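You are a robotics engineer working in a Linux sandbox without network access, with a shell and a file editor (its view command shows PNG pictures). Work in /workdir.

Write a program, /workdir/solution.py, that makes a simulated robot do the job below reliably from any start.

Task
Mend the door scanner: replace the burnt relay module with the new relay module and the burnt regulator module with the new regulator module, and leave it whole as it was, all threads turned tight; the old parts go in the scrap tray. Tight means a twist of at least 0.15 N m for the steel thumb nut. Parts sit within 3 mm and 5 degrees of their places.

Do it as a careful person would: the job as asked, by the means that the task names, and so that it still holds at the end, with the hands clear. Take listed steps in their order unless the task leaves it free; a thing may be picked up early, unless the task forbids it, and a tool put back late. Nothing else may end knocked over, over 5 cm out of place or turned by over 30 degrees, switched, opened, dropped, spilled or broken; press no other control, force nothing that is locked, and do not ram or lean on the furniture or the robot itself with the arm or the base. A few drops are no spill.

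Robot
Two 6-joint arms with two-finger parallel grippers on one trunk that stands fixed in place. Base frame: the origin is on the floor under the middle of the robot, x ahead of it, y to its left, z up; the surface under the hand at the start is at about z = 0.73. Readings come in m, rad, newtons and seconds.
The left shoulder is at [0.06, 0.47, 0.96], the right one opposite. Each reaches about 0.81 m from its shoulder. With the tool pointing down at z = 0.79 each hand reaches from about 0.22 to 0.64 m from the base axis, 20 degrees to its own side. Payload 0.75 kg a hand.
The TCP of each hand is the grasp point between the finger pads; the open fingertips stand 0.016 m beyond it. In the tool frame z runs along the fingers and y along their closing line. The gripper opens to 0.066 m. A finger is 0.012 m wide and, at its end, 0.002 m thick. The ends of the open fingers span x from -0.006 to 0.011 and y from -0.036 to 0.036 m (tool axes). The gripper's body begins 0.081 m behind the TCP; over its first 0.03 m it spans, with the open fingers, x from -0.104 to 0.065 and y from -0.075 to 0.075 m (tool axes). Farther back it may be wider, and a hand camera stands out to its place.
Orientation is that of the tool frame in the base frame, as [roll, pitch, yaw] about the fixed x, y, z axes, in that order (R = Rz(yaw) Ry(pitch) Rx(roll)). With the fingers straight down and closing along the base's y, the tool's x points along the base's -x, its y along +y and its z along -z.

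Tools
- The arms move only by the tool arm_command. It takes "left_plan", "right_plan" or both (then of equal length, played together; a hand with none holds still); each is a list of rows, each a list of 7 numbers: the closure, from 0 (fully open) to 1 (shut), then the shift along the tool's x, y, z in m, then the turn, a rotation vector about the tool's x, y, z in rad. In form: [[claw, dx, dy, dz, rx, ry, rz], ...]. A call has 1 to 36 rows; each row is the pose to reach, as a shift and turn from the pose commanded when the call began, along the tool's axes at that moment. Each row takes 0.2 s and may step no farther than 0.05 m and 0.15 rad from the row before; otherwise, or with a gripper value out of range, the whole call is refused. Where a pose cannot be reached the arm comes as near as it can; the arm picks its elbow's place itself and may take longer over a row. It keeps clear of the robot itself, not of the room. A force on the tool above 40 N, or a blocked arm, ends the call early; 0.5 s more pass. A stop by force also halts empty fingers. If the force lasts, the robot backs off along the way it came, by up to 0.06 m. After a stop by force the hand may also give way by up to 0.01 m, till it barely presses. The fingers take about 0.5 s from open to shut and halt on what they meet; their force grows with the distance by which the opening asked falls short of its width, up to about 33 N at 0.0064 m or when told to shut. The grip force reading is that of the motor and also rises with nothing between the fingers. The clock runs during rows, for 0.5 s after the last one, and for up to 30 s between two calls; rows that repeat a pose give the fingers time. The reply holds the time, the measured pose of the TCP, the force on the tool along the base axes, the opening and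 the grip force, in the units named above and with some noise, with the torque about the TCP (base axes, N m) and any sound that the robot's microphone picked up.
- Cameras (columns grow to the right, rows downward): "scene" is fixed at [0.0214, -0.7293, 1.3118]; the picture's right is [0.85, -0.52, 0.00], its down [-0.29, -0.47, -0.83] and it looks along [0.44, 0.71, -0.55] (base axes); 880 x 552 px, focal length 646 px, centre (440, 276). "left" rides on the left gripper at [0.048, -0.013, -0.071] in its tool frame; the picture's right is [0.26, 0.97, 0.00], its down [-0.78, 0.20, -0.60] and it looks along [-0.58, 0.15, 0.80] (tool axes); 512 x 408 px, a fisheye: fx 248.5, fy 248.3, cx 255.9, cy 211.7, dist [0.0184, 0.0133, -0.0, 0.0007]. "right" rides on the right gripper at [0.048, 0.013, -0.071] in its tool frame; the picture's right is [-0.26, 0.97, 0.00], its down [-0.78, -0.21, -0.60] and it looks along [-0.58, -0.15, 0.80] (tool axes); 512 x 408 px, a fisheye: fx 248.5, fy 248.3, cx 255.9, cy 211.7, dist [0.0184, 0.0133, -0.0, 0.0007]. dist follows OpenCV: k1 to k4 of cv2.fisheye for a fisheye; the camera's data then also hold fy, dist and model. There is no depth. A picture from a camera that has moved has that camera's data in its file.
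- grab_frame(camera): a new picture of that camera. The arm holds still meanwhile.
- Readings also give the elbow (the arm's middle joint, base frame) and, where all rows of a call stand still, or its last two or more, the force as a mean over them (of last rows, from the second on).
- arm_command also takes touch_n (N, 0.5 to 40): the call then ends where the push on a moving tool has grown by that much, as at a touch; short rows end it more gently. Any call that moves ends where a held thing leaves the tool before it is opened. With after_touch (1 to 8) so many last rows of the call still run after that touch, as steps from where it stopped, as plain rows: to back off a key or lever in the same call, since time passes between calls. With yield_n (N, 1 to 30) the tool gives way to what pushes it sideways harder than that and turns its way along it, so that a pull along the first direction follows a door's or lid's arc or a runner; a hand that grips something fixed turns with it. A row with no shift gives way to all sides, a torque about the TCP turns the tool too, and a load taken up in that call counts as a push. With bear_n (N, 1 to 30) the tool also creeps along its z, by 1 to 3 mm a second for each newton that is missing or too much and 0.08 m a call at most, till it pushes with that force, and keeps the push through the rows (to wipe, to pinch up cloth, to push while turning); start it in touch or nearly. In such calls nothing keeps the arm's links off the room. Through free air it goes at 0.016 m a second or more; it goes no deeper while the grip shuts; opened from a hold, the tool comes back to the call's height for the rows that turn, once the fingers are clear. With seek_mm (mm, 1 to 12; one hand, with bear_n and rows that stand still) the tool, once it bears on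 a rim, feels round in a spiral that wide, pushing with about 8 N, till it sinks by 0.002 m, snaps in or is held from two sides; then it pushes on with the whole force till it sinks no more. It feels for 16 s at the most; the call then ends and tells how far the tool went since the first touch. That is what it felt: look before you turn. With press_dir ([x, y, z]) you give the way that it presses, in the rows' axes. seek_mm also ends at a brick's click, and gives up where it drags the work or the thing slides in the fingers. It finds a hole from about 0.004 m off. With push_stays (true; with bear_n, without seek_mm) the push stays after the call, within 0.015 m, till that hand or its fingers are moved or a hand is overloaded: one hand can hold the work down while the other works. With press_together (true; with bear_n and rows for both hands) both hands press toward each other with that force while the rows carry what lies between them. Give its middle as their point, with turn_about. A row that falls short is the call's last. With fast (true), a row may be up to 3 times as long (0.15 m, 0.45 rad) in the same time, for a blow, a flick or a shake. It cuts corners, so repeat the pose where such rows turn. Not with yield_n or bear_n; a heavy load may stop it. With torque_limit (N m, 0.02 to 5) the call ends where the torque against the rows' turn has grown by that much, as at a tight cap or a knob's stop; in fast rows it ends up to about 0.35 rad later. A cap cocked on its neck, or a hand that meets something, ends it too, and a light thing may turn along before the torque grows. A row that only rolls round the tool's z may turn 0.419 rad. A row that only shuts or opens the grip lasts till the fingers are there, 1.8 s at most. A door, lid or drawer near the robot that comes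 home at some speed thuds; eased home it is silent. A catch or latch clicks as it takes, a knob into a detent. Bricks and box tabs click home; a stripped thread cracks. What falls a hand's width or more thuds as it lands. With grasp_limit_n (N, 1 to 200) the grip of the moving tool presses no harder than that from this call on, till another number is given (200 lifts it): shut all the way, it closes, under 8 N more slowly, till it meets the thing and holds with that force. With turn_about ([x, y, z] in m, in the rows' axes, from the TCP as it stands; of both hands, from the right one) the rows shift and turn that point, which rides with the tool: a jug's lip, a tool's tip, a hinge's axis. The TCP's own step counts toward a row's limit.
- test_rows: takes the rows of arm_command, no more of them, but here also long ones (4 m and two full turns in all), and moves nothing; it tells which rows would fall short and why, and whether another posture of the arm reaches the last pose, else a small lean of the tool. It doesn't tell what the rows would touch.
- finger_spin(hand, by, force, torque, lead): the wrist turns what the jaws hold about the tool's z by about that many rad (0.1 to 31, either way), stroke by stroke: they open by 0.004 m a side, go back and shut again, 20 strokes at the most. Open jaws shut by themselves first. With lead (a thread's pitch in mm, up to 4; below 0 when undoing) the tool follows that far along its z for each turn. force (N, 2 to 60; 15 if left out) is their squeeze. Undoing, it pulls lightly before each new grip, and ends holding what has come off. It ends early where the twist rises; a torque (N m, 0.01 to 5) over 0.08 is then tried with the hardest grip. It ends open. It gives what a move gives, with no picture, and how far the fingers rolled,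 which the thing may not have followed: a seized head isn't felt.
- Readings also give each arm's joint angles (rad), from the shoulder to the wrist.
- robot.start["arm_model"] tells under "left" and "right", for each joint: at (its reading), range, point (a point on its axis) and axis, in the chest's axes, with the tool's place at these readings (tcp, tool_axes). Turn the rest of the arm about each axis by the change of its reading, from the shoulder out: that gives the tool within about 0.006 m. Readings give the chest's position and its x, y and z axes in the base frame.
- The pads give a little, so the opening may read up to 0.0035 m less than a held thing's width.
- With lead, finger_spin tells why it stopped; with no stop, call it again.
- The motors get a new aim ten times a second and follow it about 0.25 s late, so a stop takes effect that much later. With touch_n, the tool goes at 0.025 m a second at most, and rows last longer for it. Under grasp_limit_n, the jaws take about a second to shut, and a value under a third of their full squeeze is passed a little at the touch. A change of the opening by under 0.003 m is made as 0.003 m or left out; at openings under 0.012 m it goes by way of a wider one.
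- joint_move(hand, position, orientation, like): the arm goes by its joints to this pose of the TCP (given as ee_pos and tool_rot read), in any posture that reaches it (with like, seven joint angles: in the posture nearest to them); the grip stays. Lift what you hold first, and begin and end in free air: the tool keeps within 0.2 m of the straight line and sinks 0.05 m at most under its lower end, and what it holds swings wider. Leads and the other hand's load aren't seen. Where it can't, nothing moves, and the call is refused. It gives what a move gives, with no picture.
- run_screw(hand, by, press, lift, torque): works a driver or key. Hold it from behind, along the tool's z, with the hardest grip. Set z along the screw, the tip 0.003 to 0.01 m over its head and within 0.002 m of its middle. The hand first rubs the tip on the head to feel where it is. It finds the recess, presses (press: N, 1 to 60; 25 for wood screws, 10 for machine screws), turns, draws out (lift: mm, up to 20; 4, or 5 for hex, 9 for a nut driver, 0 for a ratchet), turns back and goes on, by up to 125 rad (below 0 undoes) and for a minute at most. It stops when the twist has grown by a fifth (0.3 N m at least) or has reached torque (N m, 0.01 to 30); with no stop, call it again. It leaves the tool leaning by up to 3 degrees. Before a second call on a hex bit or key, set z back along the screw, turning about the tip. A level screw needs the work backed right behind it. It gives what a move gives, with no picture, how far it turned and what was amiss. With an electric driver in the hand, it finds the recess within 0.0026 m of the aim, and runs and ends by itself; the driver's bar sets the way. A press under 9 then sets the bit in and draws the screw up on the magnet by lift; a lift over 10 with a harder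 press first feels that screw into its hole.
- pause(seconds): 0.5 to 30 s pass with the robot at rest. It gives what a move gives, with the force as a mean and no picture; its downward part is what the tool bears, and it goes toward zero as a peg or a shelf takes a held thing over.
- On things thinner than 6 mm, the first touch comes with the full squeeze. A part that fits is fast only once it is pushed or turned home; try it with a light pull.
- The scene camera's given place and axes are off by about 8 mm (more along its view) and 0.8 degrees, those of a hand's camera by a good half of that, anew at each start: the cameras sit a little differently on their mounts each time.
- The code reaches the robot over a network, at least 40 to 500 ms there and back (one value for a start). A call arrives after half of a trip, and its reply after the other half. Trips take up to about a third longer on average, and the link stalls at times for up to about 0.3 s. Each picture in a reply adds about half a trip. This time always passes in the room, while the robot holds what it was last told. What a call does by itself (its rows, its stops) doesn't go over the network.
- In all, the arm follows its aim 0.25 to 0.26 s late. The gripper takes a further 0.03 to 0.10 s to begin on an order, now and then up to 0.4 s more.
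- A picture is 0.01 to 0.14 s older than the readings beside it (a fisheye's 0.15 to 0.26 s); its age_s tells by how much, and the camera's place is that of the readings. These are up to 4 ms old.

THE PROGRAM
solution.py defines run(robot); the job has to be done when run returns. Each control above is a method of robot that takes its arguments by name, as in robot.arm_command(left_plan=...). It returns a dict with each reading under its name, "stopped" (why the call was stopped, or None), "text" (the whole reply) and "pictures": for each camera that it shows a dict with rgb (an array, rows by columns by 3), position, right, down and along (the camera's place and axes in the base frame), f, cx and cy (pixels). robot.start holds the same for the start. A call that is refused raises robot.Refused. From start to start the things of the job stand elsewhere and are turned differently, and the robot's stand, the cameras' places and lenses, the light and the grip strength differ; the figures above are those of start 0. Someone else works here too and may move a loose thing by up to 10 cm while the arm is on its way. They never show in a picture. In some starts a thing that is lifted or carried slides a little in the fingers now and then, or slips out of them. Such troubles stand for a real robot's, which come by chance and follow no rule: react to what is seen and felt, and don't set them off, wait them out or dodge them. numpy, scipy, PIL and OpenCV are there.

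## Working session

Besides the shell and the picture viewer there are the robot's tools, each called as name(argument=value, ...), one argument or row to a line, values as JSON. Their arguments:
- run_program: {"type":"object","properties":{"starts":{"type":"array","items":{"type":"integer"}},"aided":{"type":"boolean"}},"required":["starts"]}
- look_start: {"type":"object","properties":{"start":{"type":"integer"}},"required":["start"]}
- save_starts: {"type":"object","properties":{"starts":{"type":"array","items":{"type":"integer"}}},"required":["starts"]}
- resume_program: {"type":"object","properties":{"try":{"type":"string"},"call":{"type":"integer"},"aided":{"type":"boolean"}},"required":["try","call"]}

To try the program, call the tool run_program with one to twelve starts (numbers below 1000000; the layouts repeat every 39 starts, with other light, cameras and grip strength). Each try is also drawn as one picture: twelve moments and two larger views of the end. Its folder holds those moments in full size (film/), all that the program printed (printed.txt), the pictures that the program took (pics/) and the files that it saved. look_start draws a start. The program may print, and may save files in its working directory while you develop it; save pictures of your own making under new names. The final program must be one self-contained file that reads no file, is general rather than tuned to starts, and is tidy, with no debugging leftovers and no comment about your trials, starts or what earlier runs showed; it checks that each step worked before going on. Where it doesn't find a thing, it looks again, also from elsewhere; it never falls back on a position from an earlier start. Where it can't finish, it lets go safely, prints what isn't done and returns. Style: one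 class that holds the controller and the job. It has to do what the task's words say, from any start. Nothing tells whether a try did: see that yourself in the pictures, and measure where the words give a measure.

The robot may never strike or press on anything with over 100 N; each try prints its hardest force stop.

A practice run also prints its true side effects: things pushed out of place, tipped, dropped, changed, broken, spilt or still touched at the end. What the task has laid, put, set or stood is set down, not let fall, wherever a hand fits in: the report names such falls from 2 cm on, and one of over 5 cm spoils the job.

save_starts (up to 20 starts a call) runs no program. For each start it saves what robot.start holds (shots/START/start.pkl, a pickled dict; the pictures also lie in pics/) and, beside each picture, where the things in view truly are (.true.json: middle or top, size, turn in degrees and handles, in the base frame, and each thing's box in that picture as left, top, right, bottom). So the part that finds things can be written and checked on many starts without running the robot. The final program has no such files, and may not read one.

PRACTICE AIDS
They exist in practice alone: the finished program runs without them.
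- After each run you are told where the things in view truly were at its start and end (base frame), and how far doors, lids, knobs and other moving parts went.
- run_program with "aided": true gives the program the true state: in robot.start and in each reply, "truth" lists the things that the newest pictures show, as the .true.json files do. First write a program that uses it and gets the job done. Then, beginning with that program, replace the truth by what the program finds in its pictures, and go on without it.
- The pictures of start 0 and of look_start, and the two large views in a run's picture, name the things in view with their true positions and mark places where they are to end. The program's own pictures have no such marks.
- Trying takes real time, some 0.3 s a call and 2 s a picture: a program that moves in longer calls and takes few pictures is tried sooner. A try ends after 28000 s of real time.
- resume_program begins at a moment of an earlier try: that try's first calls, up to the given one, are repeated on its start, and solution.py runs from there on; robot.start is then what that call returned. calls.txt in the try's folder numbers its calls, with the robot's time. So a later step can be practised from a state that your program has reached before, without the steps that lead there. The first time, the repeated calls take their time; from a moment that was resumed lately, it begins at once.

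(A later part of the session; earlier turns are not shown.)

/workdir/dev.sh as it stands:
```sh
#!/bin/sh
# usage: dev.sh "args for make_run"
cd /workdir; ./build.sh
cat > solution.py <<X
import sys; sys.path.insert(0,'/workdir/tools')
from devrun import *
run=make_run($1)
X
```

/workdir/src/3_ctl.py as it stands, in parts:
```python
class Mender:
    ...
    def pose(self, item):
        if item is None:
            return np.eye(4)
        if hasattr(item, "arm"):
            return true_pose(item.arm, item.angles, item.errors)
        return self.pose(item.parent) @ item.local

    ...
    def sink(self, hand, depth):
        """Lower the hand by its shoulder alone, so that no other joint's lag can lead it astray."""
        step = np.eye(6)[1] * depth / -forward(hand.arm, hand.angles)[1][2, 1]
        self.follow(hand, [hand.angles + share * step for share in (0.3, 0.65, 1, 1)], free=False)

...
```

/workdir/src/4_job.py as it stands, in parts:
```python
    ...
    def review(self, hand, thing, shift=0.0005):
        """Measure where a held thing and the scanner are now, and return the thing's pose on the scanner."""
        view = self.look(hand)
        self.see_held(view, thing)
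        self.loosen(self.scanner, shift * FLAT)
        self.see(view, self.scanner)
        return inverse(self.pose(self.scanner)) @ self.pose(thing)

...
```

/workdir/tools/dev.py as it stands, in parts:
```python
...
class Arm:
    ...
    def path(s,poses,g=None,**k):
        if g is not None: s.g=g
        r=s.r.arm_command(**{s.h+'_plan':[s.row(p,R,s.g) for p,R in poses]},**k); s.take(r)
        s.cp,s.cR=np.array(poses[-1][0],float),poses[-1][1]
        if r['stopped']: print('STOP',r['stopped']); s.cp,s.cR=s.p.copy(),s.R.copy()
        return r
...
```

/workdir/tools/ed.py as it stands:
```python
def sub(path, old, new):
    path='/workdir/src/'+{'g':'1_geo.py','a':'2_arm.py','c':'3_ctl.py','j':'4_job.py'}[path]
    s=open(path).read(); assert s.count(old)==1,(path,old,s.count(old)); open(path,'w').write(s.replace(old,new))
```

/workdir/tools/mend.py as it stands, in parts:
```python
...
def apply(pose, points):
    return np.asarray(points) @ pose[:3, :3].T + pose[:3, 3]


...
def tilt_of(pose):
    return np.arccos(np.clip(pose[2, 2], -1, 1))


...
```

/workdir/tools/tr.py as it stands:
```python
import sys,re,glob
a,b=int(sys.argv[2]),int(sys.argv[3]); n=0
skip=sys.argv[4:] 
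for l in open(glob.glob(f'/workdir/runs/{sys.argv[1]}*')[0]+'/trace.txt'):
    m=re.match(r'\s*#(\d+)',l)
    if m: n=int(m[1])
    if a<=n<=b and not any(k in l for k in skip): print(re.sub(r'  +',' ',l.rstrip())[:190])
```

```bash
cd /workdir && python3 tools/tr.py 036_start28 650 905 trial settle grip
```

```text
#653 slip_on left coil board (0.0,0.0,-702.0|0.0,t0)
 #655 STOPPED stopped in row 9 (left hand): the held thing left the tool; the commanded pose is now the measured one
Trouble: the coil board has slipped out of the fingers
#655 free_hands
#655 lose coil board
#662 match left nut 0.76 (272.2,74.9,-0.0|-65.3,t0) err[-0.9 1.9 0. ] dyaw 64.7 tilt 0
#663 match cover 0.00 (495.2,-120.1,-0.3|-0.5,t1) err[-4.6 -2.1 -0.2] dyaw -0.5 tilt 0
#663 match right nut 0.81 (375.0,-169.9,-0.1|44.3,t0) err[-4.2 -0.2 0. ] dyaw 172.3 tilt 0
#663 look_over right [369. -3. 841.] 0.17 0
#666 guesses coil board 2.9s 0.44(371.8,22.8,81.5|-6.9,t90) 0.43(393.7,3.8,51.0|7.3,t87) 0.40(346.0,-10.3,22.5|-1.8,t95) 0.05(365.2,-0.9,66.0|-5.8,t9)
#666 look_over right [369. -3. 841.] 0.17 2
#668 guesses coil board 2.8s 0.46(402.5,30.1,6.9|-0.1,t3) 0.42(396.6,18.2,12.0|38.7,t177) 0.25(269.2,-95.5,21.4|-0.3,t93) 0.07(373.9,15.2,43.3|-4.6,t6)
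#668 inspect coil board (402.5,30.1,6.9|-0.1,t3)
#668 look_over left [403. 30. 755.] 0.091 -1.2
#673 look_over left [403. 30. 755.] 0.091 1.2
#676 guesses coil board 5.6s 0.68(395.2,30.2,9.9|-0.3,t48) 0.53(406.2,23.8,19.1|-16.4,t127) 0.52(402.2,13.1,33.9|-16.9,t124) 0.50(387.8,29.9,16.5|5.2,t41)
#676 guesses coil board 5.6s 0.78(394.4,29.5,10.5|-0.3,t47) 0.60(406.3,29.4,21.1|-0.3,t133) 0.49(409.3,38.3,32.1|-4.2,t17) 0.47(404.2,30.2,10.1|-1.5,t3)
#676 inspected coil board True (394.8,29.9,10.1|-0.3,t48) None err[-1. -0.1 -0.1] dyaw -0.3 tilt 47
#676 put_aside coil board
#680 plan coil board 42 goals 0.8s left w14 o34 grasp[ 0. 0.4 14. ] at(405.2,30.2,19.6|-16.5,t123) goal(486.3,99.8,0.0|0.0,t0) hand(486.3,100.2,14.0|90.0,t143)
#680 pick coil board
#683 see l coil board: ok 0.8 d[-0.5 1. 0.8][-0.4 -0.1 -0.3] (394.4,30.7,10.3|-0.6,t48) err[-1.4 0.6 0. ] dyaw -0.6 tilt 47
#685 see l coil board: ok 0.8 d[-0.1 0.2 0.4][-0. -0. -0.2] (394.2,30.9,10.3|-0.8,t48) err[-1.6 0.9 0.1] dyaw -0.8 tilt 47
#694 set_down left coil board (486.3,99.8,0.0|0.0,t0)
#697 see l coil board: ok 0.85 d[ 0.3 -0.8 0.4][-0.1 -0.4 0.5] (485.6,97.2,49.9|0.5,t0) err[-0.4 -1.7 -0.1] dyaw -0.5 tilt 2
#699 release left coil board None (487.3,100.4,0.0|0.3,t0)
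#703 see l coil board: ok 0.87 d[-0.1 -0. 0.3][ 0. -0. -0.2] (487.1,100.4,0.0|0.0,t0) err[ 0.1 -1.6 0. ] dyaw -1.0 tilt 0
#707 plan coil board 1 goals 0.1s left w14 o34 grasp[ 0. 0. 11.] at(487.1,100.4,11.0|89.8,t180) goal(370.2,-1.7,39.0|0.1,t0) hand(370.2,-1.7,50.0|90.1,t180)
#707 pick coil board
#710 see l coil board: ok 0.66 d[-0.2 -0. 0.1][ 0.1 -0. 0.1] (487.0,100.3,0.0|0.1,t0) err[-0. -1.7 0. ] dyaw -0.9 tilt 0
#712 see l coil board: ok 0.67 d[-0.1 0.2 0.1][ 0.1 -0. 0. ] (486.9,100.4,0.0|0.1,t0) err[-0.1 -1.6 0. ] dyaw -0.9 tilt 0
#725 slip_on left coil board (0.0,0.0,-702.0|0.0,t0)
#728 see l coil board: ok 0.73 d[-0.1 -0.3 0.9][ 0.1 -0. 0.2] (369.7,-2.0,92.5|-0.0,t0) err[-2.3 -0. 0.6] dyaw -1.0 tilt 0
#728 see l scanner: ok 1.0 d[0.5 0. 0. ][ 0. -0. -0.1] (370.6,-1.7,0.0|0.0,t0) err[-2.4 0.3 0.5] dyaw -1.0 tilt 0
#730 see l coil board: ok 0.7 d[-0. 0. 0.][0. 0. 0.] (371.2,-1.5,81.5|0.0,t0) err[-2.9 0.5 0.6] dyaw -1.0 tilt 0
#730 see l scanner: ok 1.0 d[-0.1 0. -0. ][ 0. 0. -0.] (370.5,-1.7,0.0|0.0,t0) err[-2.5 0.3 0.5] dyaw -1.0 tilt 0
#735 see l coil board: ok 0.71 d[-0. 0. 0.][-0. -0.1 -0. ] (369.7,-1.0,66.4|-0.1,t0) err[-2.3 -0. 0.5] dyaw -1.1 tilt 1
#735 see l scanner: ok 1.0 d[-0. -0. -0.][-0. 0. 0.] (370.5,-1.7,0.0|0.0,t0) err[-2.5 0.3 0.5] dyaw -1.0 tilt 0
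#737 see l coil board: ok 0.67 d[-0. -0. 0.][-0. 0.1 0. ] (370.8,-1.9,39.4|0.1,t0) err[-2.1 0.1 0.4] dyaw -0.9 tilt 0
#737 see l scanner: ok 0.9 d[ 0. 0.9 -0. ][-0. -0. 0.] (370.5,-0.8,0.0|0.0,t0) err[-2.5 1.2 0.5] dyaw -1.0 tilt 0
#737 release left coil board scanner (0.0,0.0,-702.0|0.0,t0)
#740 ===== STEP 15 put_on ['cover'] t=1154
#744 match left nut 0.75 (273.0,74.7,0.1|-65.3,t0) err[-0.9 2. 0. ] dyaw 64.7 tilt 0
#745 match cover 0.32 (495.4,-119.8,-0.2|-0.5,t1) err[-4.5 -2.1 -0.2] dyaw -0.5 tilt 0
#745 lose cover
#745 match right nut 0.82 (375.3,-169.8,-0.0|44.3,t0) err[-4.2 -0.2 0. ] dyaw 172.3 tilt 0
#745 look_over right [ 495. -120. 768.] 0.17 0
#748 guesses cover 3.2s 0.86(495.8,-120.3,-0.5|-0.4,t0) 0.86(495.8,-120.3,-0.5|-0.4,t0) 0.34(371.9,-18.5,-7.7|0.7,t9) 0.28(566.6,-172.7,69.1|-40.6,t163)
#748 inspect cover (495.8,-120.3,-0.5|-0.4,t0)
#748 look_over right [ 496. -120. 768.] 0.131 -1.2
#750 look_over right [ 496. -120. 768.] 0.131 1.2
#752 guesses cover 5.0s 0.86(495.8,-120.3,0.0|-0.5,t0) 0.86(495.8,-120.3,0.0|-0.5,t0) 0.56(495.6,-120.1,54.0|-50.2,t180) 0.56(469.0,-128.9,36.1|-0.7,t90)
#752 guesses cover 4.7s 0.85(494.9,-120.4,0.2|-0.4,t1) 0.85(495.2,-120.5,0.1|-0.4,t1) 0.85(495.3,-120.5,0.1|-0.4,t1) 0.85(495.3,-120.5,0.1|-0.4,t1)
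#752 inspected cover True (495.4,-120.4,-0.0|-0.5,t0) None err[-4.4 -2.3 0. ] dyaw -0.5 tilt 0
#756 plan cover 1 goals 0.1s right w58 o66 grasp[ 0. 0. 39.] at(495.6,-120.3,39.0|-59.8,t180) goal(370.5,-0.8,6.0|0.0,t0) hand(370.5,-0.8,45.0|90.0,t180)
#756 pick cover
#759 see r cover: ok 1.0 d[0.1 0.2 0. ][ 0. -0. -0.] (495.5,-120.2,0.0|-0.5,t0) err[-4.4 -2.2 0.1] dyaw -0.5 tilt 0
#761 see r cover: ok 0.99 d[-0.2 -0.2 -0.1][-0. -0. -0.] (495.3,-120.4,-0.0|-0.5,t0) err[-4.6 -2.4 0. ] dyaw -0.5 tilt 0
#771 slip_on right cover (0.0,0.0,-735.0|0.0,t0)
#774 see r cover: ok 0.82 d[-0.1 -0.2 0.1][-0.2 0.1 0.1] (311.6,1.7,86.1|0.2,t0) err[-2.5 1.6 0.2] dyaw -0.8 tilt 0
#774 see r scanner: ok 0.58 d[ 1. -0.2 0.1][-0. -0. 0.1] (371.3,-1.0,0.0|0.1,t0) err[-1.7 1. 0.5] dyaw -0.9 tilt 0
#776 see r cover: ok 0.91 d[-0.1 0. -0. ][0. 0.1 0. ] (371.8,-1.6,83.6|0.2,t0) err[-2.3 0.3 -0.3] dyaw -0.8 tilt 0
#776 see r scanner: NO None d[0. 0. 0.][0. 0. 0.] (371.3,-1.0,0.0|0.1,t0) err[-1.7 1. 0.5] dyaw -0.9 tilt 0
#778 see r cover: ok 0.93 d[-0. 0. -0.][ 0. 0. -0.] (372.0,-0.3,27.6|-0.5,t0) err[-2. -0.4 -0.4] dyaw -0.5 tilt 0
#778 see r scanner: NO None d[0. 0. 0.][0. 0. 0.] (371.3,-1.0,0.0|0.1,t0) err[-1.7 1. 0.5] dyaw -0.9 tilt 0
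#788 see r cover: ok 0.92 d[-0. 0. -0.][ 0. 0. -0.] (369.8,-2.9,17.9|-0.0,t1) err[-3. 0.3 -0.1] dyaw -1.0 tilt 1
#788 see r scanner: NO None d[0. 0. 0.][0. 0. 0.] (371.3,-1.0,0.0|0.1,t0) err[-1.7 1. 0.5] dyaw -0.9 tilt 0
#791 see r cover: ok 0.93 d[-0. -0. -0.][-0. 0. -0.] (370.5,-1.3,17.7|-0.1,t0) err[-2.3 -0.2 -0.3] dyaw -1.1 tilt 0
#791 see r scanner: NO None d[0. 0. 0.][0. 0. 0.] (371.3,-1.0,0.0|0.1,t0) err[-1.7 1. 0.5] dyaw -0.9 tilt 0
#800 see r cover: ok 0.93 d[-0. 0. 0.][ 0. 0. -0.] (372.2,-2.2,20.0|-0.1,t0) err[-2.7 -0.2 0. ] dyaw -1.1 tilt 0
#800 see r scanner: NO None d[0. 0. 0.][0. 0. 0.] (371.3,-1.0,0.0|0.1,t0) err[-1.7 1. 0.5] dyaw -0.9 tilt 0
#809 see r cover: ok 0.93 d[-0. 0. -0.][ 0. 0. -0.] (371.0,-1.5,19.5|0.1,t1) err[-2.8 -0.3 -0.5] dyaw -0.9 tilt 0
#809 see r scanner: NO None d[0. 0. 0.][0. 0. 0.] (371.3,-1.0,0.0|0.1,t0) err[-1.7 1. 0.5] dyaw -0.9 tilt 0
#818 see r cover: ok 0.92 d[-0. -0. 0.][-0. 0. -0.] (370.2,-1.4,18.5|-0.1,t0) err[-2.7 -0.3 0.5] dyaw -1.1 tilt 0
#818 see r scanner: NO None d[0. 0. 0.][0. 0. 0.] (371.3,-1.0,0.0|0.1,t0) err[-1.7 1. 0.5] dyaw -0.9 tilt 0
#824 see r cover: ok 0.92 d[-0. 0. -0.][ 0. -0. -0.] (373.1,-1.7,19.9|0.1,t0) err[-1.8 -0.7 -0.1] dyaw -0.9 tilt 0
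#824 see r scanner: NO None d[0. 0. 0.][0. 0. 0.] (371.3,-1.0,0.0|0.1,t0) err[-1.7 1. 0.5] dyaw -0.9 tilt 0
#829 see r cover: ok 0.93 d[-0. -0. -0.][-0. 0. -0.] (371.3,0.9,19.7|-0.1,t0) err[-2.6 -0.1 -0.2] dyaw -1.1 tilt 0
#829 see r scanner: NO None d[0. 0. 0.][0. 0. 0.] (371.3,-1.0,0.0|0.1,t0) err[-1.7 1. 0.5] dyaw -0.9 tilt 0
#835 see r cover: ok 0.92 d[ 0. -0. 0.][-0. -0. -0.] (370.5,-3.2,19.6|-0.1,t0) err[-2.5 -0.1 -0.3] dyaw -1.1 tilt 0
#835 see r scanner: NO None d[0. 0. 0.][0. 0. 0.] (371.3,-1.0,0.0|0.1,t0) err[-1.7 1. 0.5] dyaw -0.9 tilt 0
#845 see r cover: ok 0.93 d[-0. 0. -0.][ 0. 0. -0.] (373.6,0.8,20.2|0.2,t0) err[-2.3 -0.3 0.2] dyaw -0.8 tilt 0
#845 see r scanner: NO None d[0. 0. 0.][0. 0. 0.] (371.3,-1.0,0.0|0.1,t0) err[-1.7 1. 0.5] dyaw -0.9 tilt 0
#852 see r cover: ok 0.93 d[-0. -0.1 0. ][-0.1 0. -0. ] (369.4,-0.0,20.2|-0.2,t0) err[-2.5 0.1 0.3] dyaw -1.2 tilt 0
#852 see r scanner: NO None d[0. 0. 0.][0. 0. 0.] (371.3,-1.0,0.0|0.1,t0) err[-1.7 1. 0.5] dyaw -0.9 tilt 0
#856 see r cover: ok 0.92 d[-0. 0. 0.][ 0. 0. -0.] (372.3,-3.4,20.0|-0.1,t0) err[-2.6 -0.4 0.1] dyaw -1.1 tilt 0
#856 see r scanner: NO None d[0. 0. 0.][0. 0. 0.] (371.3,-1.0,0.0|0.1,t0) err[-1.7 1. 0.5] dyaw -0.9 tilt 0
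#863 see r cover: ok 0.93 d[-0. 0. -0.][ 0. 0. -0.] (372.5,2.2,20.0|-0.0,t0) err[-2.4 0.3 0. ] dyaw -1.0 tilt 0
#863 see r scanner: NO None d[0. 0. 0.][0. 0. 0.] (371.3,-1.0,0.0|0.1,t0) err[-1.7 1. 0.5] dyaw -0.9 tilt 0
Trouble: the cover doesn't go on
#863 free_hands
#863 set_down right cover (495.3,-120.4,-0.0|-0.5,t0)
#866 see r cover: ok 0.81 d[ 0. -0.1 0.1][-0.1 -0. 0. ] (497.4,-122.9,84.5|-0.5,t0) err[-4.5 -1.9 0.6] dyaw -0.5 tilt 0
#875 release right cover None (496.1,-119.0,4.8|-0.5,t0)
#878 lose cover
#878 look_over right [ 496. -119. 773.] 0.17 0
#880 guesses cover 3.0s 0.87(496.1,-119.5,-0.3|-0.8,t0) 0.87(496.1,-119.4,-0.3|-0.8,t0) 0.52(492.1,-116.6,63.9|22.0,t178) 0.51(466.7,-115.2,37.6|-0.5,t89)
#880 inspect cover (496.1,-119.5,-0.3|-0.8,t0)
#880 look_over right [ 496. -119. 768.] 0.131 -1.2
#882 look_over right [ 496. -119. 768.] 0.131 1.2
#884 guesses cover 4.8s 0.86(496.1,-119.3,-0.6|-0.9,t0) 0.86(496.1,-119.3,-0.6|-0.9,t0) 0.86(495.4,-119.3,-0.6|-0.9,t1) 0.58(496.1,-119.2,53.4|-21.3,t180)
#884 guesses cover 4.6s 0.87(495.4,-119.9,0.1|-0.9,t1) 0.87(495.4,-119.9,0.1|-0.9,t1) 0.86(495.4,-119.9,0.1|-0.9,t1) 0.86(495.1,-119.8,0.1|-0.9,t1)
#884 inspected cover True (495.7,-119.6,-0.3|-0.9,t0) None err[-4.1 -2.6 -0.2] dyaw -0.9 tilt 0
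#891 match left nut 0.75 (272.6,74.8,0.1|-65.3,t0) err[-0.9 2.1 0. ] dyaw 64.7 tilt 0
#892 match cover 0.37 (495.3,-120.2,-0.5|-1.0,t0) err[-4.1 -2.6 -0.2] dyaw -0.9 tilt 0
#892 match right nut 0.82 (374.2,-171.0,-0.3|44.3,t0) err[-4.2 -0.2 0. ] dyaw 172.3 tilt 0
#894 plan cover 1 goals 0.0s right w58 o66 grasp[ 0. 0. 39.] at(496.0,-119.5,38.7|-53.7,t180) goal(371.3,-1.0,6.0|0.1,t0) hand(371.3,-1.0,45.0|89.9,t180)
#894 pick cover
#897 see r cover: ok 0.99 d[-0. 0.1 0.2][ 0. -0.1 0. ] (495.7,-119.5,-0.2|-0.9,t0) err[-4.2 -2.5 -0.2] dyaw -0.9 tilt 0
#899 see r cover: ok 0.99 d[-0.2 0.2 -0.2][ 0. -0. -0.] (495.5,-119.4,-0.3|-0.9,t0) err[-4.4 -2.3 -0.2] dyaw -0.9 tilt 0
#902 slip_on right cover (0.0,0.0,-735.0|0.0,t0)
#905 see r cover: ok 0.78 d[0.2 0.2 0.4][ 0.2 -0.3 0.2] (311.0,1.7,84.8|0.3,t1) err[-2.2 1.4 -0.1] dyaw -0.7 tilt 1
#905 see r scanner: ok 0.92 d[ 0.1 -1. 0. ][-0. -0. -0.] (371.4,-1.9,0.0|0.0,t0) err[-1.6 0.1 0.5] dyaw -1.0 tilt 0
```

```bash
cd /workdir && cat > /tmp/e2.py <<'X'
import sys; sys.path.insert(0,'/workdir/tools')
from ed import sub
sub('j','''            self.sink(hand, self.pose(thing)[2, 3] - goal[2, 3] + 0.0045)
            if apply(self.review(hand, thing), ends)[:, 2].max() < mouth[2, 3] - 0.002:
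                return
''','''            for depth in (0.0045, 0.008):
                self.sink(hand, self.pose(thing)[2, 3] - goal[2, 3] + depth)
                sunk = mouth[2, 3] - apply(self.review(hand, thing), ends)[:, 2]
                if sunk.min() > 0.002:
                    return
                if sunk.mean() < 0.001:
                    break
''')
sub('j','if tilt_of(place) < 0.002:','if tilt_of(place) < 0.05:')
X
python3 /tmp/e2.py && ./dev.sh ""
```

```text
(no output)
```

run_program(
  starts=[40,41,42,43,44,45,46,47,48,49,50,51],
  aided=true,
)

```text
start 40: the program ran to its end; ended at 1430 s after 923 calls; force stops 0; side effects: none; picture: runs/037_start40/film.png
truly, at the start (base frame, m): scanner cover middle [0.468, -0.065, 0.774], turned -90.0 degrees; new relay module middle [0.325, 0.13, 0.753], turned 20.0 degrees; new regulator module middle [0.474, 0.167, 0.753], turned -123.0 degrees; steel thumb nut middle [0.468, 0.001, 0.808], turned -90.0 degrees; steel thumb nut middle [0.468, -0.131, 0.808], turned -90.0 degrees; door scrap top [0.379, -0.365, 0.745], turned -90.0 degrees; scanner back plate middle [0.468, -0.065, 0.776], turned -90.0 degrees; grey project board middle [0.456, -0.065, 0.735], turned -90.0 degrees; scrap tray middle [0.379, -0.365, 0.755], turned -90.0 degrees
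truly, at the end (base frame, m): scanner cover middle [0.469, -0.063, 0.774], turned -90.0 degrees; steel thumb nut middle [0.468, 0.002, 0.808], turned 61.0 degrees; steel thumb nut middle [0.469, -0.13, 0.808], turned -24.0 degrees; burnt relay module middle [0.379, -0.33, 0.757], turned -90.0 degrees; burnt regulator module middle [0.38, -0.395, 0.757], turned -90.0 degrees; door scrap top [0.379, -0.365, 0.745], turned -90.0 degrees; scrap tray middle [0.379, -0.365, 0.755], turned -90.0 degrees; scanner back plate middle [0.469, -0.064, 0.776], turned -90.0 degrees; grey project board middle [0.456, -0.065, 0.735], turned -90.0 degrees
SUMMARY
#923 The scanner is mended.
END calls 923 time 1430.1 cpu 138.356647306

start 41: the program ran to its end; ended at 1524 s after 934 calls; force stops 0; side effects: none; picture: runs/037_start41/film.png
truly, at the start (base frame, m): scanner cover middle [0.418, -0.115, 0.774], turned -90.0 degrees; new relay module middle [0.392, 0.037, 0.753], turned 49.0 degrees; new regulator module middle [0.341, 0.181, 0.753], turned 126.0 degrees; steel thumb nut middle [0.418, -0.049, 0.808], turned -90.0 degrees; steel thumb nut middle [0.418, -0.181, 0.808], turned -90.0 degrees; door scrap top [0.329, -0.415, 0.745], turned -90.0 degrees; scrap tray middle [0.329, -0.415, 0.755], turned -90.0 degrees; scanner back plate middle [0.418, -0.115, 0.776], turned -90.0 degrees; grey project board middle [0.406, -0.115, 0.735], turned -90.0 degrees; leaflet middle [0.682, -0.102, 0.863], turned -91.0 degrees
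truly, at the end (base frame, m): scanner cover middle [0.419, -0.113, 0.774], turned -90.0 degrees; steel thumb nut middle [0.418, -0.047, 0.808], turned -134.0 degrees; steel thumb nut middle [0.418, -0.179, 0.808], turned -32.0 degrees; burnt relay module middle [0.328, -0.382, 0.757], turned -90.0 degrees; burnt regulator module middle [0.328, -0.447, 0.757], turned -91.0 degrees; door scrap top [0.329, -0.415, 0.745], turned -90.0 degrees; scrap tray middle [0.329, -0.415, 0.755], turned -90.0 degrees; scanner back plate middle [0.418, -0.113, 0.776], turned -90.0 degrees; grey project board middle [0.406, -0.115, 0.735], turned -90.0 degrees; blue plug middle [0.424, 0.642, 0.736], turned 90.0 degrees; leaflet middle [0.682, -0.102, 0.863], turned -91.0 degrees
SUMMARY
#634 Trouble: the cover has slipped out of the fingers
#692 Trouble: the left nut isn't where it was
#934 The scanner is mended.
END calls 934 time 1524.1 cpu 181.331591582

start 42: the program ran to its end; ended at 176 s after 76 calls; force stops 0; side effects: none; picture: runs/037_start42/film.png
truly, at the start (base frame, m): scanner cover middle [0.419, -0.015, 0.774], turned -90.0 degrees; new relay module middle [0.419, 0.154, 0.753], turned 164.0 degrees; new regulator module middle [0.27, 0.307, 0.753], turned -100.0 degrees; steel thumb nut middle [0.418, 0.051, 0.808], turned -90.0 degrees; steel thumb nut middle [0.419, -0.081, 0.808], turned -90.0 degrees; door scrap top [0.329, -0.315, 0.745], turned -90.0 degrees; scanner back plate middle [0.419, -0.015, 0.776], turned -90.0 degrees; grey project board middle [0.406, -0.015, 0.735], turned -90.0 degrees; scrap tray middle [0.329, -0.315, 0.755], turned -90.0 degrees; leaflet middle [0.676, -0.015, 0.863], turned -90.0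 degrees
truly, at the end (base frame, m): scanner cover middle [0.419, -0.015, 0.774], turned -90.0 degrees; new relay module middle [0.419, 0.154, 0.753], turned 164.0 degrees; new regulator module middle [0.27, 0.307, 0.753], turned -100.0 degrees; steel thumb nut middle [0.418, 0.051, 0.808], turned -90.0 degrees; steel thumb nut middle [0.419, -0.081, 0.808], turned -90.0 degrees; door scrap top [0.329, -0.315, 0.745], turned -90.0 degrees; scrap tray middle [0.329, -0.315, 0.755], turned -90.0 degrees; scanner back plate middle [0.419, -0.015, 0.776], turned -90.0 degrees; grey project board middle [0.406, -0.015, 0.735], turned -90.0 degrees
SUMMARY
#46 Trouble: no hand gets at the new regulator
#50 Trouble: no hand gets at the new regulator
#54 Trouble: no hand gets at the new regulator
#58 Trouble: no hand gets at the new regulator
#62 Trouble: no hand gets at the new regulator
#66 Trouble: no hand gets at the new regulator
#70 Trouble: no hand gets at the new regulator
#74 Trouble: no hand gets at the new regulator
#76 Not done: bring the scanner within reach; calibrate the left arm; calibrate the right arm; take off the left nut; take off the right nut; take off the
END calls 76 time 176.3 cpu 76.465321614

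start 43: the program ran to its end; ended at 1589 s after 980 calls; force stops 0; side effects: none; picture: runs/037_start43/film.png
truly, at the start (base frame, m): scanner cover middle [0.518, 0.085, 0.774], turned -90.0 degrees; new relay module middle [0.358, 0.172, 0.753], turned -166.0 degrees; new regulator module middle [0.384, 0.42, 0.753], turned -19.0 degrees; steel thumb nut middle [0.518, 0.151, 0.808], turned -90.0 degrees; steel thumb nut middle [0.518, 0.019, 0.808], turned -90.0 degrees; door scrap top [0.429, -0.215, 0.745], turned -90.0 degrees; scrap tray middle [0.429, -0.215, 0.755], turned -90.0 degrees; scanner back plate middle [0.518, 0.085, 0.776], turned -90.0 degrees; grey project board middle [0.506, 0.085, 0.735], turned -90.0 degrees
truly, at the end (base frame, m): scanner cover middle [0.519, 0.087, 0.774], turned -90.0 degrees; steel thumb nut middle [0.52, 0.152, 0.808], turned -104.0 degrees; steel thumb nut middle [0.52, 0.02, 0.808], turned -22.0 degrees; burnt relay module middle [0.43, -0.18, 0.757], turned -90.0 degrees; burnt regulator module middle [0.428, -0.246, 0.757], turned -91.0 degrees; door scrap top [0.429, -0.215, 0.745], turned -90.0 degrees; scrap tray middle [0.429, -0.215, 0.755], turned -90.0 degrees; scanner back plate middle [0.52, 0.086, 0.776], turned -90.0 degrees; grey project board middle [0.506, 0.085, 0.735], turned -90.0 degrees
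SUMMARY
#73 Trouble: something is in the way of the left hand
#818 Trouble: the right nut has slipped out of the fingers
#980 The scanner is mended.
END calls 980 time 1588.6 cpu 160.487275381

start 44: the program ran to its end; ended at 1569 s after 871 calls; force stops 0; side effects: none; picture: runs/037_start44/film.png
truly, at the start (base frame, m): scanner cover middle [0.418, 0.035, 0.774], turned -90.0 degrees; new relay module middle [0.348, 0.215, 0.753], turned -127.0 degrees; new regulator module middle [0.442, 0.264, 0.753], turned -52.0 degrees; steel thumb nut middle [0.419, 0.101, 0.808], turned -90.0 degrees; steel thumb nut middle [0.419, -0.031, 0.808], turned -90.0 degrees; door scrap top [0.329, -0.265, 0.745], turned -90.0 degrees; scrap tray middle [0.329, -0.265, 0.755], turned -90.0 degrees; scanner back plate middle [0.418, 0.035, 0.776], turned -90.0 degrees; grey project board middle [0.406, 0.035, 0.735], turned -90.0 degrees; leaflet middle [0.676, 0.035, 0.863], turned -90.0 degrees
truly, at the end (base frame, m): scanner cover middle [0.417, 0.035, 0.774], turned -90.0 degrees; steel thumb nut middle [0.417, 0.101, 0.808], turned -134.0 degrees; steel thumb nut middle [0.416, -0.031, 0.808], turned -21.0 degrees; burnt relay module middle [0.328, -0.23, 0.757], turned -90.0 degrees; burnt regulator module middle [0.331, -0.296, 0.757], turned -90.0 degrees; door scrap top [0.329, -0.265, 0.745], turned -90.0 degrees; scrap tray middle [0.329, -0.265, 0.755], turned -90.0 degrees; scanner back plate middle [0.417, 0.035, 0.776], turned -90.0 degrees; grey project board middle [0.406, 0.035, 0.735], turned -90.0 degrees
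SUMMARY
#871 The scanner is mended.
END calls 871 time 1569.2 cpu 128.328897477

start 45: the program ran to its end; ended at 1388 s after 847 calls; force stops 0; side effects: none; picture: runs/037_start45/film.png
truly, at the start (base frame, m): scanner cover middle [0.468, 0.035, 0.774], turned -90.0 degrees; new relay module middle [0.466, 0.191, 0.753], turned 155.0 degrees; new regulator module middle [0.31, 0.238, 0.753], turned -49.0 degrees; steel thumb nut middle [0.468, 0.101, 0.808], turned -90.0 degrees; steel thumb nut middle [0.469, -0.031, 0.808], turned -90.0 degrees; door scrap top [0.379, -0.265, 0.745], turned -90.0 degrees; scrap tray middle [0.379, -0.265, 0.755], turned -90.0 degrees; scanner back plate middle [0.468, 0.035, 0.776], turned -90.0 degrees; grey project board middle [0.456, 0.035, 0.735], turned -90.0 degrees
truly, at the end (base frame, m): scanner cover middle [0.468, 0.037, 0.774], turned -90.0 degrees; steel thumb nut middle [0.467, 0.103, 0.808], turned 74.0 degrees; steel thumb nut middle [0.467, -0.029, 0.808], turned -45.0 degrees; burnt relay module middle [0.38, -0.231, 0.757], turned -91.0 degrees; burnt regulator module middle [0.379, -0.295, 0.757], turned -90.0 degrees; door scrap top [0.379, -0.265, 0.745], turned -90.0 degrees; scrap tray middle [0.379, -0.265, 0.755], turned -90.0 degrees; scanner back plate middle [0.467, 0.037, 0.776], turned -90.0 degrees; grey project board middle [0.456, 0.035, 0.735], turned -90.0 degrees
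SUMMARY
#847 The scanner is mended.
END calls 847 time 1388.3 cpu 102.316682359

start 46: the program ran to its end; ended at 1704 s after 916 calls; force stops 0; side effects: none; picture: runs/037_start46/film.png
truly, at the start (base frame, m): scanner cover middle [0.468, -0.115, 0.774], turned -90.0 degrees; new relay module middle [0.432, 0.072, 0.753], turned -132.0 degrees; new regulator module middle [0.384, 0.198, 0.753], turned 136.0 degrees; steel thumb nut middle [0.468, -0.049, 0.808], turned -90.0 degrees; steel thumb nut middle [0.468, -0.181, 0.808], turned -90.0 degrees; door scrap top [0.379, -0.415, 0.745], turned -90.0 degrees; scrap tray middle [0.379, -0.415, 0.755], turned -90.0 degrees; scanner back plate middle [0.468, -0.115, 0.776], turned -90.0 degrees; grey project board middle [0.456, -0.115, 0.735], turned -90.0 degrees; leaflet middle [0.736, -0.118, 0.863], turned -90.0 degrees
truly, at the end (base frame, m): scanner cover middle [0.47, -0.115, 0.774], turned -90.0 degrees; steel thumb nut middle [0.47, -0.049, 0.808], turned -107.0 degrees; steel thumb nut middle [0.469, -0.181, 0.808], turned -46.0 degrees; burnt relay module middle [0.378, -0.382, 0.757], turned -91.0 degrees; burnt regulator module middle [0.379, -0.447, 0.757], turned -90.0 degrees; door scrap top [0.378, -0.415, 0.745], turned -90.0 degrees; scrap tray middle [0.378, -0.415, 0.755], turned -90.0 degrees; scanner back plate middle [0.469, -0.115, 0.776], turned -90.0 degrees; grey project board middle [0.456, -0.115, 0.735], turned -90.0 degrees; blue plug middle [0.474, 0.642, 0.736], turned 90.0 degrees; leaflet middle [0.736, -0.118, 0.863], turned -90.0 degrees
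SUMMARY
#869 Trouble: something is in the way of the right hand
#916 The scanner is mended.
END calls 916 time 1703.7 cpu 106.50479179499999

start 47: the program ran to its end; ended at 1615 s after 886 calls; force stops 0; side effects: none; picture: runs/037_start47/film.png
truly, at the start (base frame, m): scanner cover middle [0.468, 0.035, 0.774], turned -90.0 degrees; new relay module middle [0.401, 0.176, 0.753], turned -148.0 degrees; new regulator module middle [0.363, 0.35, 0.753], turned 128.0 degrees; steel thumb nut middle [0.468, 0.101, 0.808], turned -90.0 degrees; steel thumb nut middle [0.469, -0.031, 0.808], turned -90.0 degrees; door scrap top [0.379, -0.265, 0.745], turned -90.0 degrees; scrap tray middle [0.379, -0.265, 0.755], turned -90.0 degrees; scanner back plate middle [0.468, 0.035, 0.776], turned -90.0 degrees; grey project board middle [0.456, 0.035, 0.735], turned -90.0 degrees
truly, at the end (base frame, m): scanner cover middle [0.469, 0.034, 0.774], turned -90.0 degrees; steel thumb nut middle [0.469, 0.099, 0.808], turned -119.0 degrees; steel thumb nut middle [0.469, -0.033, 0.808], turned -52.0 degrees; burnt relay module middle [0.379, -0.231, 0.757], turned -90.0 degrees; burnt regulator module middle [0.378, -0.296, 0.757], turned -90.0 degrees; door scrap top [0.379, -0.265, 0.745], turned -90.0 degrees; scrap tray middle [0.379, -0.265, 0.755], turned -90.0 degrees; grey project board middle [0.456, 0.035, 0.735], turned -90.0 degrees; scanner back plate middle [0.469, 0.033, 0.776], turned -90.0 degrees
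SUMMARY
#886 The scanner is mended.
END calls 886 time 1614.9 cpu 173.32522167200003

start 48: the program ran to its end; ended at 1621 s after 923 calls; force stops 0; side effects: none; picture: runs/037_start48/film.png
truly, at the start (base frame, m): scanner cover middle [0.468, 0.035, 0.774], turned -90.0 degrees; new relay module middle [0.361, 0.226, 0.753], turned -101.0 degrees; new regulator module middle [0.328, 0.349, 0.753], turned -108.0 degrees; steel thumb nut middle [0.468, 0.101, 0.808], turned -90.0 degrees; steel thumb nut middle [0.468, -0.031, 0.808], turned -90.0 degrees; door scrap top [0.379, -0.265, 0.745], turned -90.0 degrees; scrap tray middle [0.379, -0.265, 0.755], turned -90.0 degrees; scanner back plate middle [0.468, 0.035, 0.776], turned -90.0 degrees; grey project board middle [0.456, 0.035, 0.735], turned -90.0 degrees
truly, at the end (base frame, m): scanner cover middle [0.467, 0.035, 0.774], turned -90.0 degrees; steel thumb nut middle [0.466, 0.102, 0.808], turned -118.0 degrees; steel thumb nut middle [0.466, -0.03, 0.808], turned -43.0 degrees; burnt relay module middle [0.378, -0.231, 0.757], turned -92.0 degrees; burnt regulator module middle [0.38, -0.295, 0.757], turned -91.0 degrees; door scrap top [0.379, -0.265, 0.745], turned -90.0 degrees; scrap tray middle [0.379, -0.265, 0.755], turned -90.0 degrees; scanner back plate middle [0.466, 0.036, 0.776], turned -90.0 degrees; grey project board middle [0.456, 0.035, 0.735], turned -90.0 degrees
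SUMMARY
#667 Trouble: the left nut isn't where it was
#923 The scanner is mended.
END calls 923 time 1620.7 cpu 180.08947783899998

start 49: the program ran to its end; ended at 1561 s after 916 calls; force stops 0; side effects: none; picture: runs/037_start49/film.png
truly, at the start (base frame, m): scanner cover middle [0.468, 0.035, 0.774], turned -90.0 degrees; new relay module middle [0.311, 0.102, 0.753], turned 43.0 degrees; new regulator module middle [0.332, 0.304, 0.753], turned 107.0 degrees; steel thumb nut middle [0.468, 0.101, 0.808], turned -90.0 degrees; steel thumb nut middle [0.468, -0.031, 0.808], turned -90.0 degrees; door scrap top [0.379, -0.265, 0.745], turned -90.0 degrees; scrap tray middle [0.379, -0.265, 0.755], turned -90.0 degrees; scanner back plate middle [0.468, 0.035, 0.776], turned -90.0 degrees; grey project board middle [0.456, 0.035, 0.735], turned -90.0 degrees; leaflet middle [0.726, 0.035, 0.863], turned -90.0 degrees
truly, at the end (base frame, m): scanner cover middle [0.467, 0.036, 0.774], turned -90.0 degrees; steel thumb nut middle [0.468, 0.102, 0.808], turned -94.0 degrees; steel thumb nut middle [0.466, -0.03, 0.808], turned -40.0 degrees; burnt relay module middle [0.378, -0.23, 0.757], turned -90.0 degrees; burnt regulator module middle [0.379, -0.296, 0.757], turned -90.0 degrees; door scrap top [0.378, -0.265, 0.745], turned -90.0 degrees; scrap tray middle [0.378, -0.265, 0.755], turned -90.0 degrees; scanner back plate middle [0.467, 0.036, 0.776], turned -91.0 degrees; grey project board middle [0.456, 0.035, 0.735], turned -90.0 degrees
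SUMMARY
#916 The scanner is mended.
END calls 916 time 1560.5 cpu 119.35206636299999

start 50: the program ran to its end; ended at 1452 s after 876 calls; force stops 0; side effects: none; picture: runs/037_start50/film.png
truly, at the start (base frame, m): scanner cover middle [0.418, -0.015, 0.774], turned -90.0 degrees; new relay module middle [0.418, 0.171, 0.753], turned 101.0 degrees; new regulator module middle [0.375, 0.315, 0.753], turned -175.0 degrees; steel thumb nut middle [0.419, 0.051, 0.808], turned -90.0 degrees; steel thumb nut middle [0.419, -0.081, 0.808], turned -90.0 degrees; door scrap top [0.329, -0.315, 0.745], turned -90.0 degrees; scanner back plate middle [0.418, -0.015, 0.776], turned -90.0 degrees; grey project board middle [0.406, -0.015, 0.735], turned -90.0 degrees; scrap tray middle [0.329, -0.315, 0.755], turned -90.0 degrees
truly, at the end (base frame, m): scanner cover middle [0.42, -0.015, 0.774], turned -90.0 degrees; steel thumb nut middle [0.419, 0.051, 0.808], turned -125.0 degrees; steel thumb nut middle [0.419, -0.081, 0.808], turned -29.0 degrees; burnt relay module middle [0.329, -0.282, 0.757], turned -90.0 degrees; burnt regulator module middle [0.33, -0.347, 0.757], turned -90.0 degrees; door scrap top [0.329, -0.315, 0.745], turned -90.0 degrees; scrap tray middle [0.329, -0.315, 0.755], turned -90.0 degrees; scanner back plate middle [0.419, -0.015, 0.776], turned -90.0 degrees; grey project board middle [0.406, -0.015, 0.735], turned -90.0 degrees; leaflet middle [0.68, -0.093, 0.863], turned -90.0 degrees
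SUMMARY
#876 The scanner is mended.
END calls 876 time 1451.6 cpu 102.072760709

start 51: the program ran to its end; ended at 1508 s after 869 calls; force stops 0; side effects: none; picture: runs/037_start51/film.png
truly, at the start (base frame, m): scanner cover middle [0.418, -0.065, 0.774], turned -90.0 degrees; new relay module middle [0.264, 0.11, 0.753], turned -97.0 degrees; new regulator module middle [0.362, 0.181, 0.753], turned -107.0 degrees; steel thumb nut middle [0.418, 0.001, 0.808], turned -90.0 degrees; steel thumb nut middle [0.418, -0.131, 0.808], turned -90.0 degrees; door scrap top [0.329, -0.365, 0.745], turned -90.0 degrees; scrap tray middle [0.329, -0.365, 0.755], turned -90.0 degrees; scanner back plate middle [0.418, -0.065, 0.776], turned -90.0 degrees; grey project board middle [0.406, -0.065, 0.735], turned -90.0 degrees; leaflet middle [0.683, -0.066, 0.863], turned -90.0 degrees
truly, at the end (base frame, m): scanner cover middle [0.418, -0.063, 0.774], turned -89.0 degrees; steel thumb nut middle [0.418, 0.004, 0.808], turned -126.0 degrees; steel thumb nut middle [0.419, -0.128, 0.808], turned -29.0 degrees; burnt relay module middle [0.329, -0.331, 0.757], turned -90.0 degrees; burnt regulator module middle [0.327, -0.395, 0.757], turned -90.0 degrees; door scrap top [0.329, -0.365, 0.745], turned -90.0 degrees; scrap tray middle [0.329, -0.365, 0.755], turned -90.0 degrees; scanner back plate middle [0.418, -0.062, 0.776], turned -89.0 degrees; grey project board middle [0.406, -0.065, 0.735], turned -90.0 degrees; leaflet middle [0.683, -0.066, 0.863], turned -90.0 degrees; blue plug middle [0.424, 0.692, 0.736], turned 90.0 degrees
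SUMMARY
#869 The scanner is mended.
END calls 869 time 1508.0 cpu 120.066578087
```

```bash
cd /workdir; python3 tools/tr.py 037_start42 20 47 settle grip; echo; python3 tools/tr.py 037_start43 55 85; echo; python3 tools/tr.py 037_start46 850 900
```

```text
#21 guesses scanner 1.2s 0.79(417.6,-17.0,-0.1|-1.2,t1) 0.18(598.6,-179.5,1.5|47.6,t1) 0.06(638.4,-35.5,2.9|75.9,t1)
#21 see l scanner: ok 0.91 d[-3.5 -1.2 -0.1][-0.4 0.4 -0.6] (421.0,-15.4,0.0|-0.6,t0) err[ 2. -0.4 0.5] dyaw -0.6 tilt 0
#21 look_over left [421. -15. 741.] 0.13 1.5
#23 see l scanner: ok 0.94 d[ 0.1 0.1 -0.1][-0. -0.1 -0. ] (420.7,-15.2,0.0|-0.6,t0) err[ 1.7 -0.2 0.5] dyaw -0.6 tilt 0
#23 look_over left [421. -15. 741.] 0.13 -1.5
#26 see l scanner: ok 0.9 d[ 0.2 0.2 -0.1][ 0.1 -0.1 0. ] (420.7,-15.3,0.0|-0.6,t0) err[ 1.7 -0.3 0.5] dyaw -0.6 tilt 0
#26 ===== STEP 1 bring_scanner [] t=51
#26 look_over left [380. 160.] 0.17 0
#29 guesses new relay 5.1s 0.90(419.3,153.8,2.0|-107.0,t0) 0.78(420.2,155.2,1.7|73.5,t14) 0.47(418.7,153.7,21.0|-69.9,t178) 0.44(418.8,153.7,21.1|144.5,t178)
#29 inspect new relay (419.3,153.8,2.0|-107.0,t0)
#29 look_over left [419. 154. 755.] 0.073 -1.2
#31 look_over left [419. 154. 755.] 0.073 1.2
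#33 guesses new relay 5.7s 0.91(419.5,154.9,1.1|-107.0,t1) 0.91(419.4,154.9,1.2|-106.9,t1) 0.86(419.9,157.5,-1.1|73.0,t15) 0.61(415.5,142.9,2.3|-105.3,t52)
#33 trial 0.97 0.95 r0.84 r0.82 misfit 1.0 (419.7,154.7,1.0|-107.0,t0)
#33 trial 0.97 0.95 r0.84 r0.82 misfit 1.0 (419.7,154.7,1.0|-106.9,t0)
#33 trial 0.91 0.65 r0.83 r0.76 misfit 1.5 (420.0,156.7,0.5|73.0,t15)
#33 trial 0.61 0.42 r0.61 r0.53 misfit 2.1 (415.6,142.1,4.4|-105.3,t53)
#33 guesses new relay 6.0s 0.89(419.9,154.8,0.8|-106.9,t0) 0.88(420.0,154.8,1.0|-106.9,t1) 0.73(420.4,155.8,1.9|73.6,t13) 0.66(418.9,151.0,1.3|73.5,t1)
#33 trial 0.95 0.97 r0.84 r0.83 misfit 1.0 (419.9,154.7,1.0|-107.0,t0)
#33 trial 0.95 0.97 r0.84 r0.83 misfit 1.0 (419.9,154.7,1.0|-107.0,t0)
#33 trial 0.68 0.81 r0.82 r0.77 misfit 0.7 (420.4,155.9,2.0|73.4,t14)
#33 trial 0.60 0.69 r0.73 r0.71 misfit 0.9 (418.8,150.9,1.0|73.2,t0)
#33 inspected new relay True (419.9,154.7,1.0|-107.0,t0) None err[0.9 0.7 0.9] dyaw -1.0 tilt 0
#33 guesses new regulator 8.2s 0.46(411.0,155.8,29.0|-107.0,t2) 0.43(420.8,154.7,11.3|72.1,t96) 0.42(421.4,154.5,12.9|-107.1,t96) 0.39(412.1,155.6,26.3|72.8,t4)
#33 inspect new regulator (411.0,155.8,29.0|-107.0,t2)
#33 look_over left [411. 156. 782.] 0.099 -1.2
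#35 look_over left [411. 156. 782.] 0.099 1.2
#37 guesses new regulator 5.6s 0.49(405.9,131.2,38.9|-19.9,t82) 0.48(410.7,155.8,6.4|76.7,t28) 0.45(434.3,145.7,16.7|56.6,t73) 0.45(409.4,134.3,49.1|161.0,t72)
#37 trial 0.21 0.06 r0.72 r0.53 misfit -0.0 (406.2,131.6,35.5|-20.1,t85)
#37 trial 0.32 0.22 r0.70 r0.67 misfit inf (410.6,156.7,0.5|77.0,t31)
#37 trial 0.34 0.15 r0.68 r0.65 misfit 6.2 (435.8,146.5,11.9|57.5,t72)
#37 trial 0.22 0.08 r0.61 r0.58 misfit 7.5 (409.1,134.2,49.7|160.1,t72)
#37 guesses new regulator 6.0s 0.51(426.2,153.7,5.6|74.9,t28) 0.49(439.5,150.1,13.8|77.6,t76) 0.46(425.3,154.9,8.1|-103.6,t26) 0.45(412.4,162.9,36.3|-110.3,t92)
#37 trial 0.39 0.16 r0.63 r0.58 misfit 4.1 (426.2,153.6,4.8|74.1,t29)
#37 trial 0.27 0.10 r0.65 r0.63 misfit 11.2 (440.3,149.0,8.1|77.5,t77)
#37 trial 0.45 0.19 r0.52 r0.47 misfit -0.7 (423.9,154.9,7.5|-103.6,t22)
#37 trial 0.17 0.14 r0.69 r0.74 misfit 4.5 (412.4,162.9,36.3|-110.3,t92)
#37 inspected new regulator False (0.0,-29.0,-731.0|0.0,t0) None err[-270. -336. -731.] dyaw 10.0 tilt 0
#37 look_over right [ 380. -160.] 0.17 0
#41 guesses new regulator 7.6s 0.46(337.4,-247.7,10.6|-89.5,t99) 0.43(337.7,-248.9,11.3|91.2,t94) 0.43(351.1,-242.8,36.7|88.4,t102) 0.41(356.6,-256.1,13.8|91.1,t94)
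#41 inspect new regulator (337.4,-247.7,10.6|-89.5,t99)
#41 look_over right [ 337. -236. 750.] 0.065 -1.2
#43 look_over right [ 337. -236. 750.] 0.065 1.2
#45 guesses new regulator 5.8s 0.50(356.1,-247.9,12.9|90.0,t94) 0.49(356.4,-247.8,12.5|-88.5,t95) 0.48(300.5,-247.6,7.9|-88.8,t93) 0.45(299.9,-248.2,9.7|92.2,t93)
#45 trial 0.21 0.05 r0.79 r0.79 misfit -0.9 (356.0,-247.9,13.5|89.4,t93)
#45 trial 0.18 0.16 r0.78 r0.80 misfit 0.6 (356.4,-247.8,12.5|-88.5,t95)
#45 trial 0.17 0.16 r0.78 r0.79 misfit 4.9 (300.5,-247.6,7.9|-88.8,t93)
#45 trial 0.13 0.03 r0.77 r0.79 misfit 3.2 (299.9,-248.2,9.7|92.2,t93)
#45 guesses new regulator 5.7s 0.45(370.9,-264.9,10.1|179.5,t94) 0.43(377.8,-264.8,6.6|179.8,t40) 0.42(343.1,-246.0,31.0|-86.5,t33) 0.42(351.8,-258.2,40.0|-1.4,t94)
#45 trial 0.08 0.05 r0.74 r0.80 misfit 2.6 (370.9,-264.9,10.1|179.5,t94)
#45 trial 0.20 0.10 r0.37 r0.58 misfit -0.1 (378.0,-265.1,5.3|-179.9,t38)
#45 trial 0.25 0.10 r0.46 r0.58 misfit -1.3 (343.0,-246.6,30.3|-87.6,t34)
#45 trial 0.14 0.14 r0.35 r0.69 misfit -0.8 (351.8,-258.2,40.0|-1.4,t94)
#45 inspected new regulator True (356.0,-247.9,13.5|89.4,t93) None err[ 86.1 -543. 0.8] dyaw 99.4 tilt 0
#45 put_aside new regulator
#46 plan new regulator 384 goals 0.6s None
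Trouble: no hand gets at the new regulator
#46 free_hands

#55 see l scanner: ok 0.89 d[-0.3 0.1 0.3][-0.1 0. 0.1] (521.5,86.4,0.0|-0.3,t0) err[3.5 1.4 0.5] dyaw -0.3 tilt 0
#57 settle l 2 calls miss[-0.1 0.3 -0.8][-0.2 -0.2 0.1]
#61 settle l 4 calls miss[ 0.5 -0.1 0.2][-0.2 0.1 0.1]
#62 grip l 0 () -> 57.2
#62 set_down left scanner (386.9,0.0,0.0|0.0,t0)
#65 see l scanner: ok 0.85 d[ 0.1 -0.9 0.4][-0.9 -0.2 0.2] (393.8,8.0,0.0|1.2,t0) err[ 3. 1.9 -0.5] dyaw 0.2 tilt 0
Trouble: something is in the way of the left hand
#73 free_hands
#73 set_down left scanner (521.5,86.4,0.0|-0.3,t0)
#76 see l scanner: NO 0.06 d[ 0. 1.4 -0.7][-0.5 0. 0. ] (514.6,74.1,17.2|-1.1,t1) err[ 3.6 -5.6 16.7] dyaw -1.1 tilt 2
#76 see l scanner: ok 0.89 d[ -1. 7.4 -16.1][0.6 1. 1.2] (513.6,81.5,1.1|0.1,t1) err[3.2 1.5 0.6] dyaw 0.1 tilt 2
#83 settle l 7 calls miss[-1.5 1. -3.8][-0.2 -0.1 0.2]
#84 release left scanner None (522.8,85.7,0.0|-0.5,t0)

#851 settle r 2 calls miss[-0.1 -0.4 0.6][ 0.1 -0.1 0. ]
#858 settle r 7 calls miss[-1.2 -1.6 -0.4][-0.3 0.2 0.5]
#859 grip r 0 () -> 57.2
#859 set_down right scanner (464.8,-118.8,0.0|-1.5,t0)
#862 see r scanner: ok 0.84 d[-0.1 -1.9 -0.2][0. 0.1 0.2] (460.0,-113.3,0.5|-0.7,t1) err[-3.4 -3.3 -0. ] dyaw -1.7 tilt 1
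Trouble: something is in the way of the right hand
#869 free_hands
#869 set_down right scanner (370.7,6.4,0.0|-3.1,t0)
#872 see r scanner: ok 0.81 d[0. 0.3 0. ][ 0.4 -0. -0. ] (371.9,7.7,14.4|-3.2,t0) err[-0.1 -0.6 -0.1] dyaw -1.2 tilt 0
#874 settle r 2 calls miss[ 0.4 -0.1 1.7][ 0.3 -0.4 -0. ]
#875 release right scanner None (371.0,7.5,0.0|-3.1,t0)
#877 grip r 75 () -> 66.0
#879 see r scanner: ok 0.79 d[0.4 0.2 0.1][ 0. -0. -0.1] (371.3,7.7,0.0|-3.2,t0) err[-0.7 -0.3 0.5] dyaw -1.2 tilt 0
#880 grip r 66 () -> 66.0
#887 plan scanner 1 goals 0.0s right w58 o66 grasp[ 0. 0.4 38. ] at(371.4,8.1,38.0|86.8,t175) goal(464.8,-118.8,0.0|-1.5,t0) hand(464.8,-118.4,38.0|88.5,t175)
#887 pick scanner
#890 see r scanner: ok 0.76 d[ 0.4 0. -0.1][ 0.1 -0. -0.1] (371.7,7.7,0.0|-3.2,t0) err[-0.3 -0.3 0.5] dyaw -1.2 tilt 0
#892 see r scanner: ok 0.78 d[-0.2 0.1 -0.1][ 0.1 -0. 0. ] (371.5,7.7,0.0|-3.2,t0) err[-0.5 -0.3 0.5] dyaw -1.2 tilt 0
#894 settle r 2 calls miss[ 0.7 -0.6 0.8][ 0.2 -0.2 0.2]
#900 settle r 6 calls miss[-0.7 0.1 -0.4][ 0.1 -0.2 -0. ]
```

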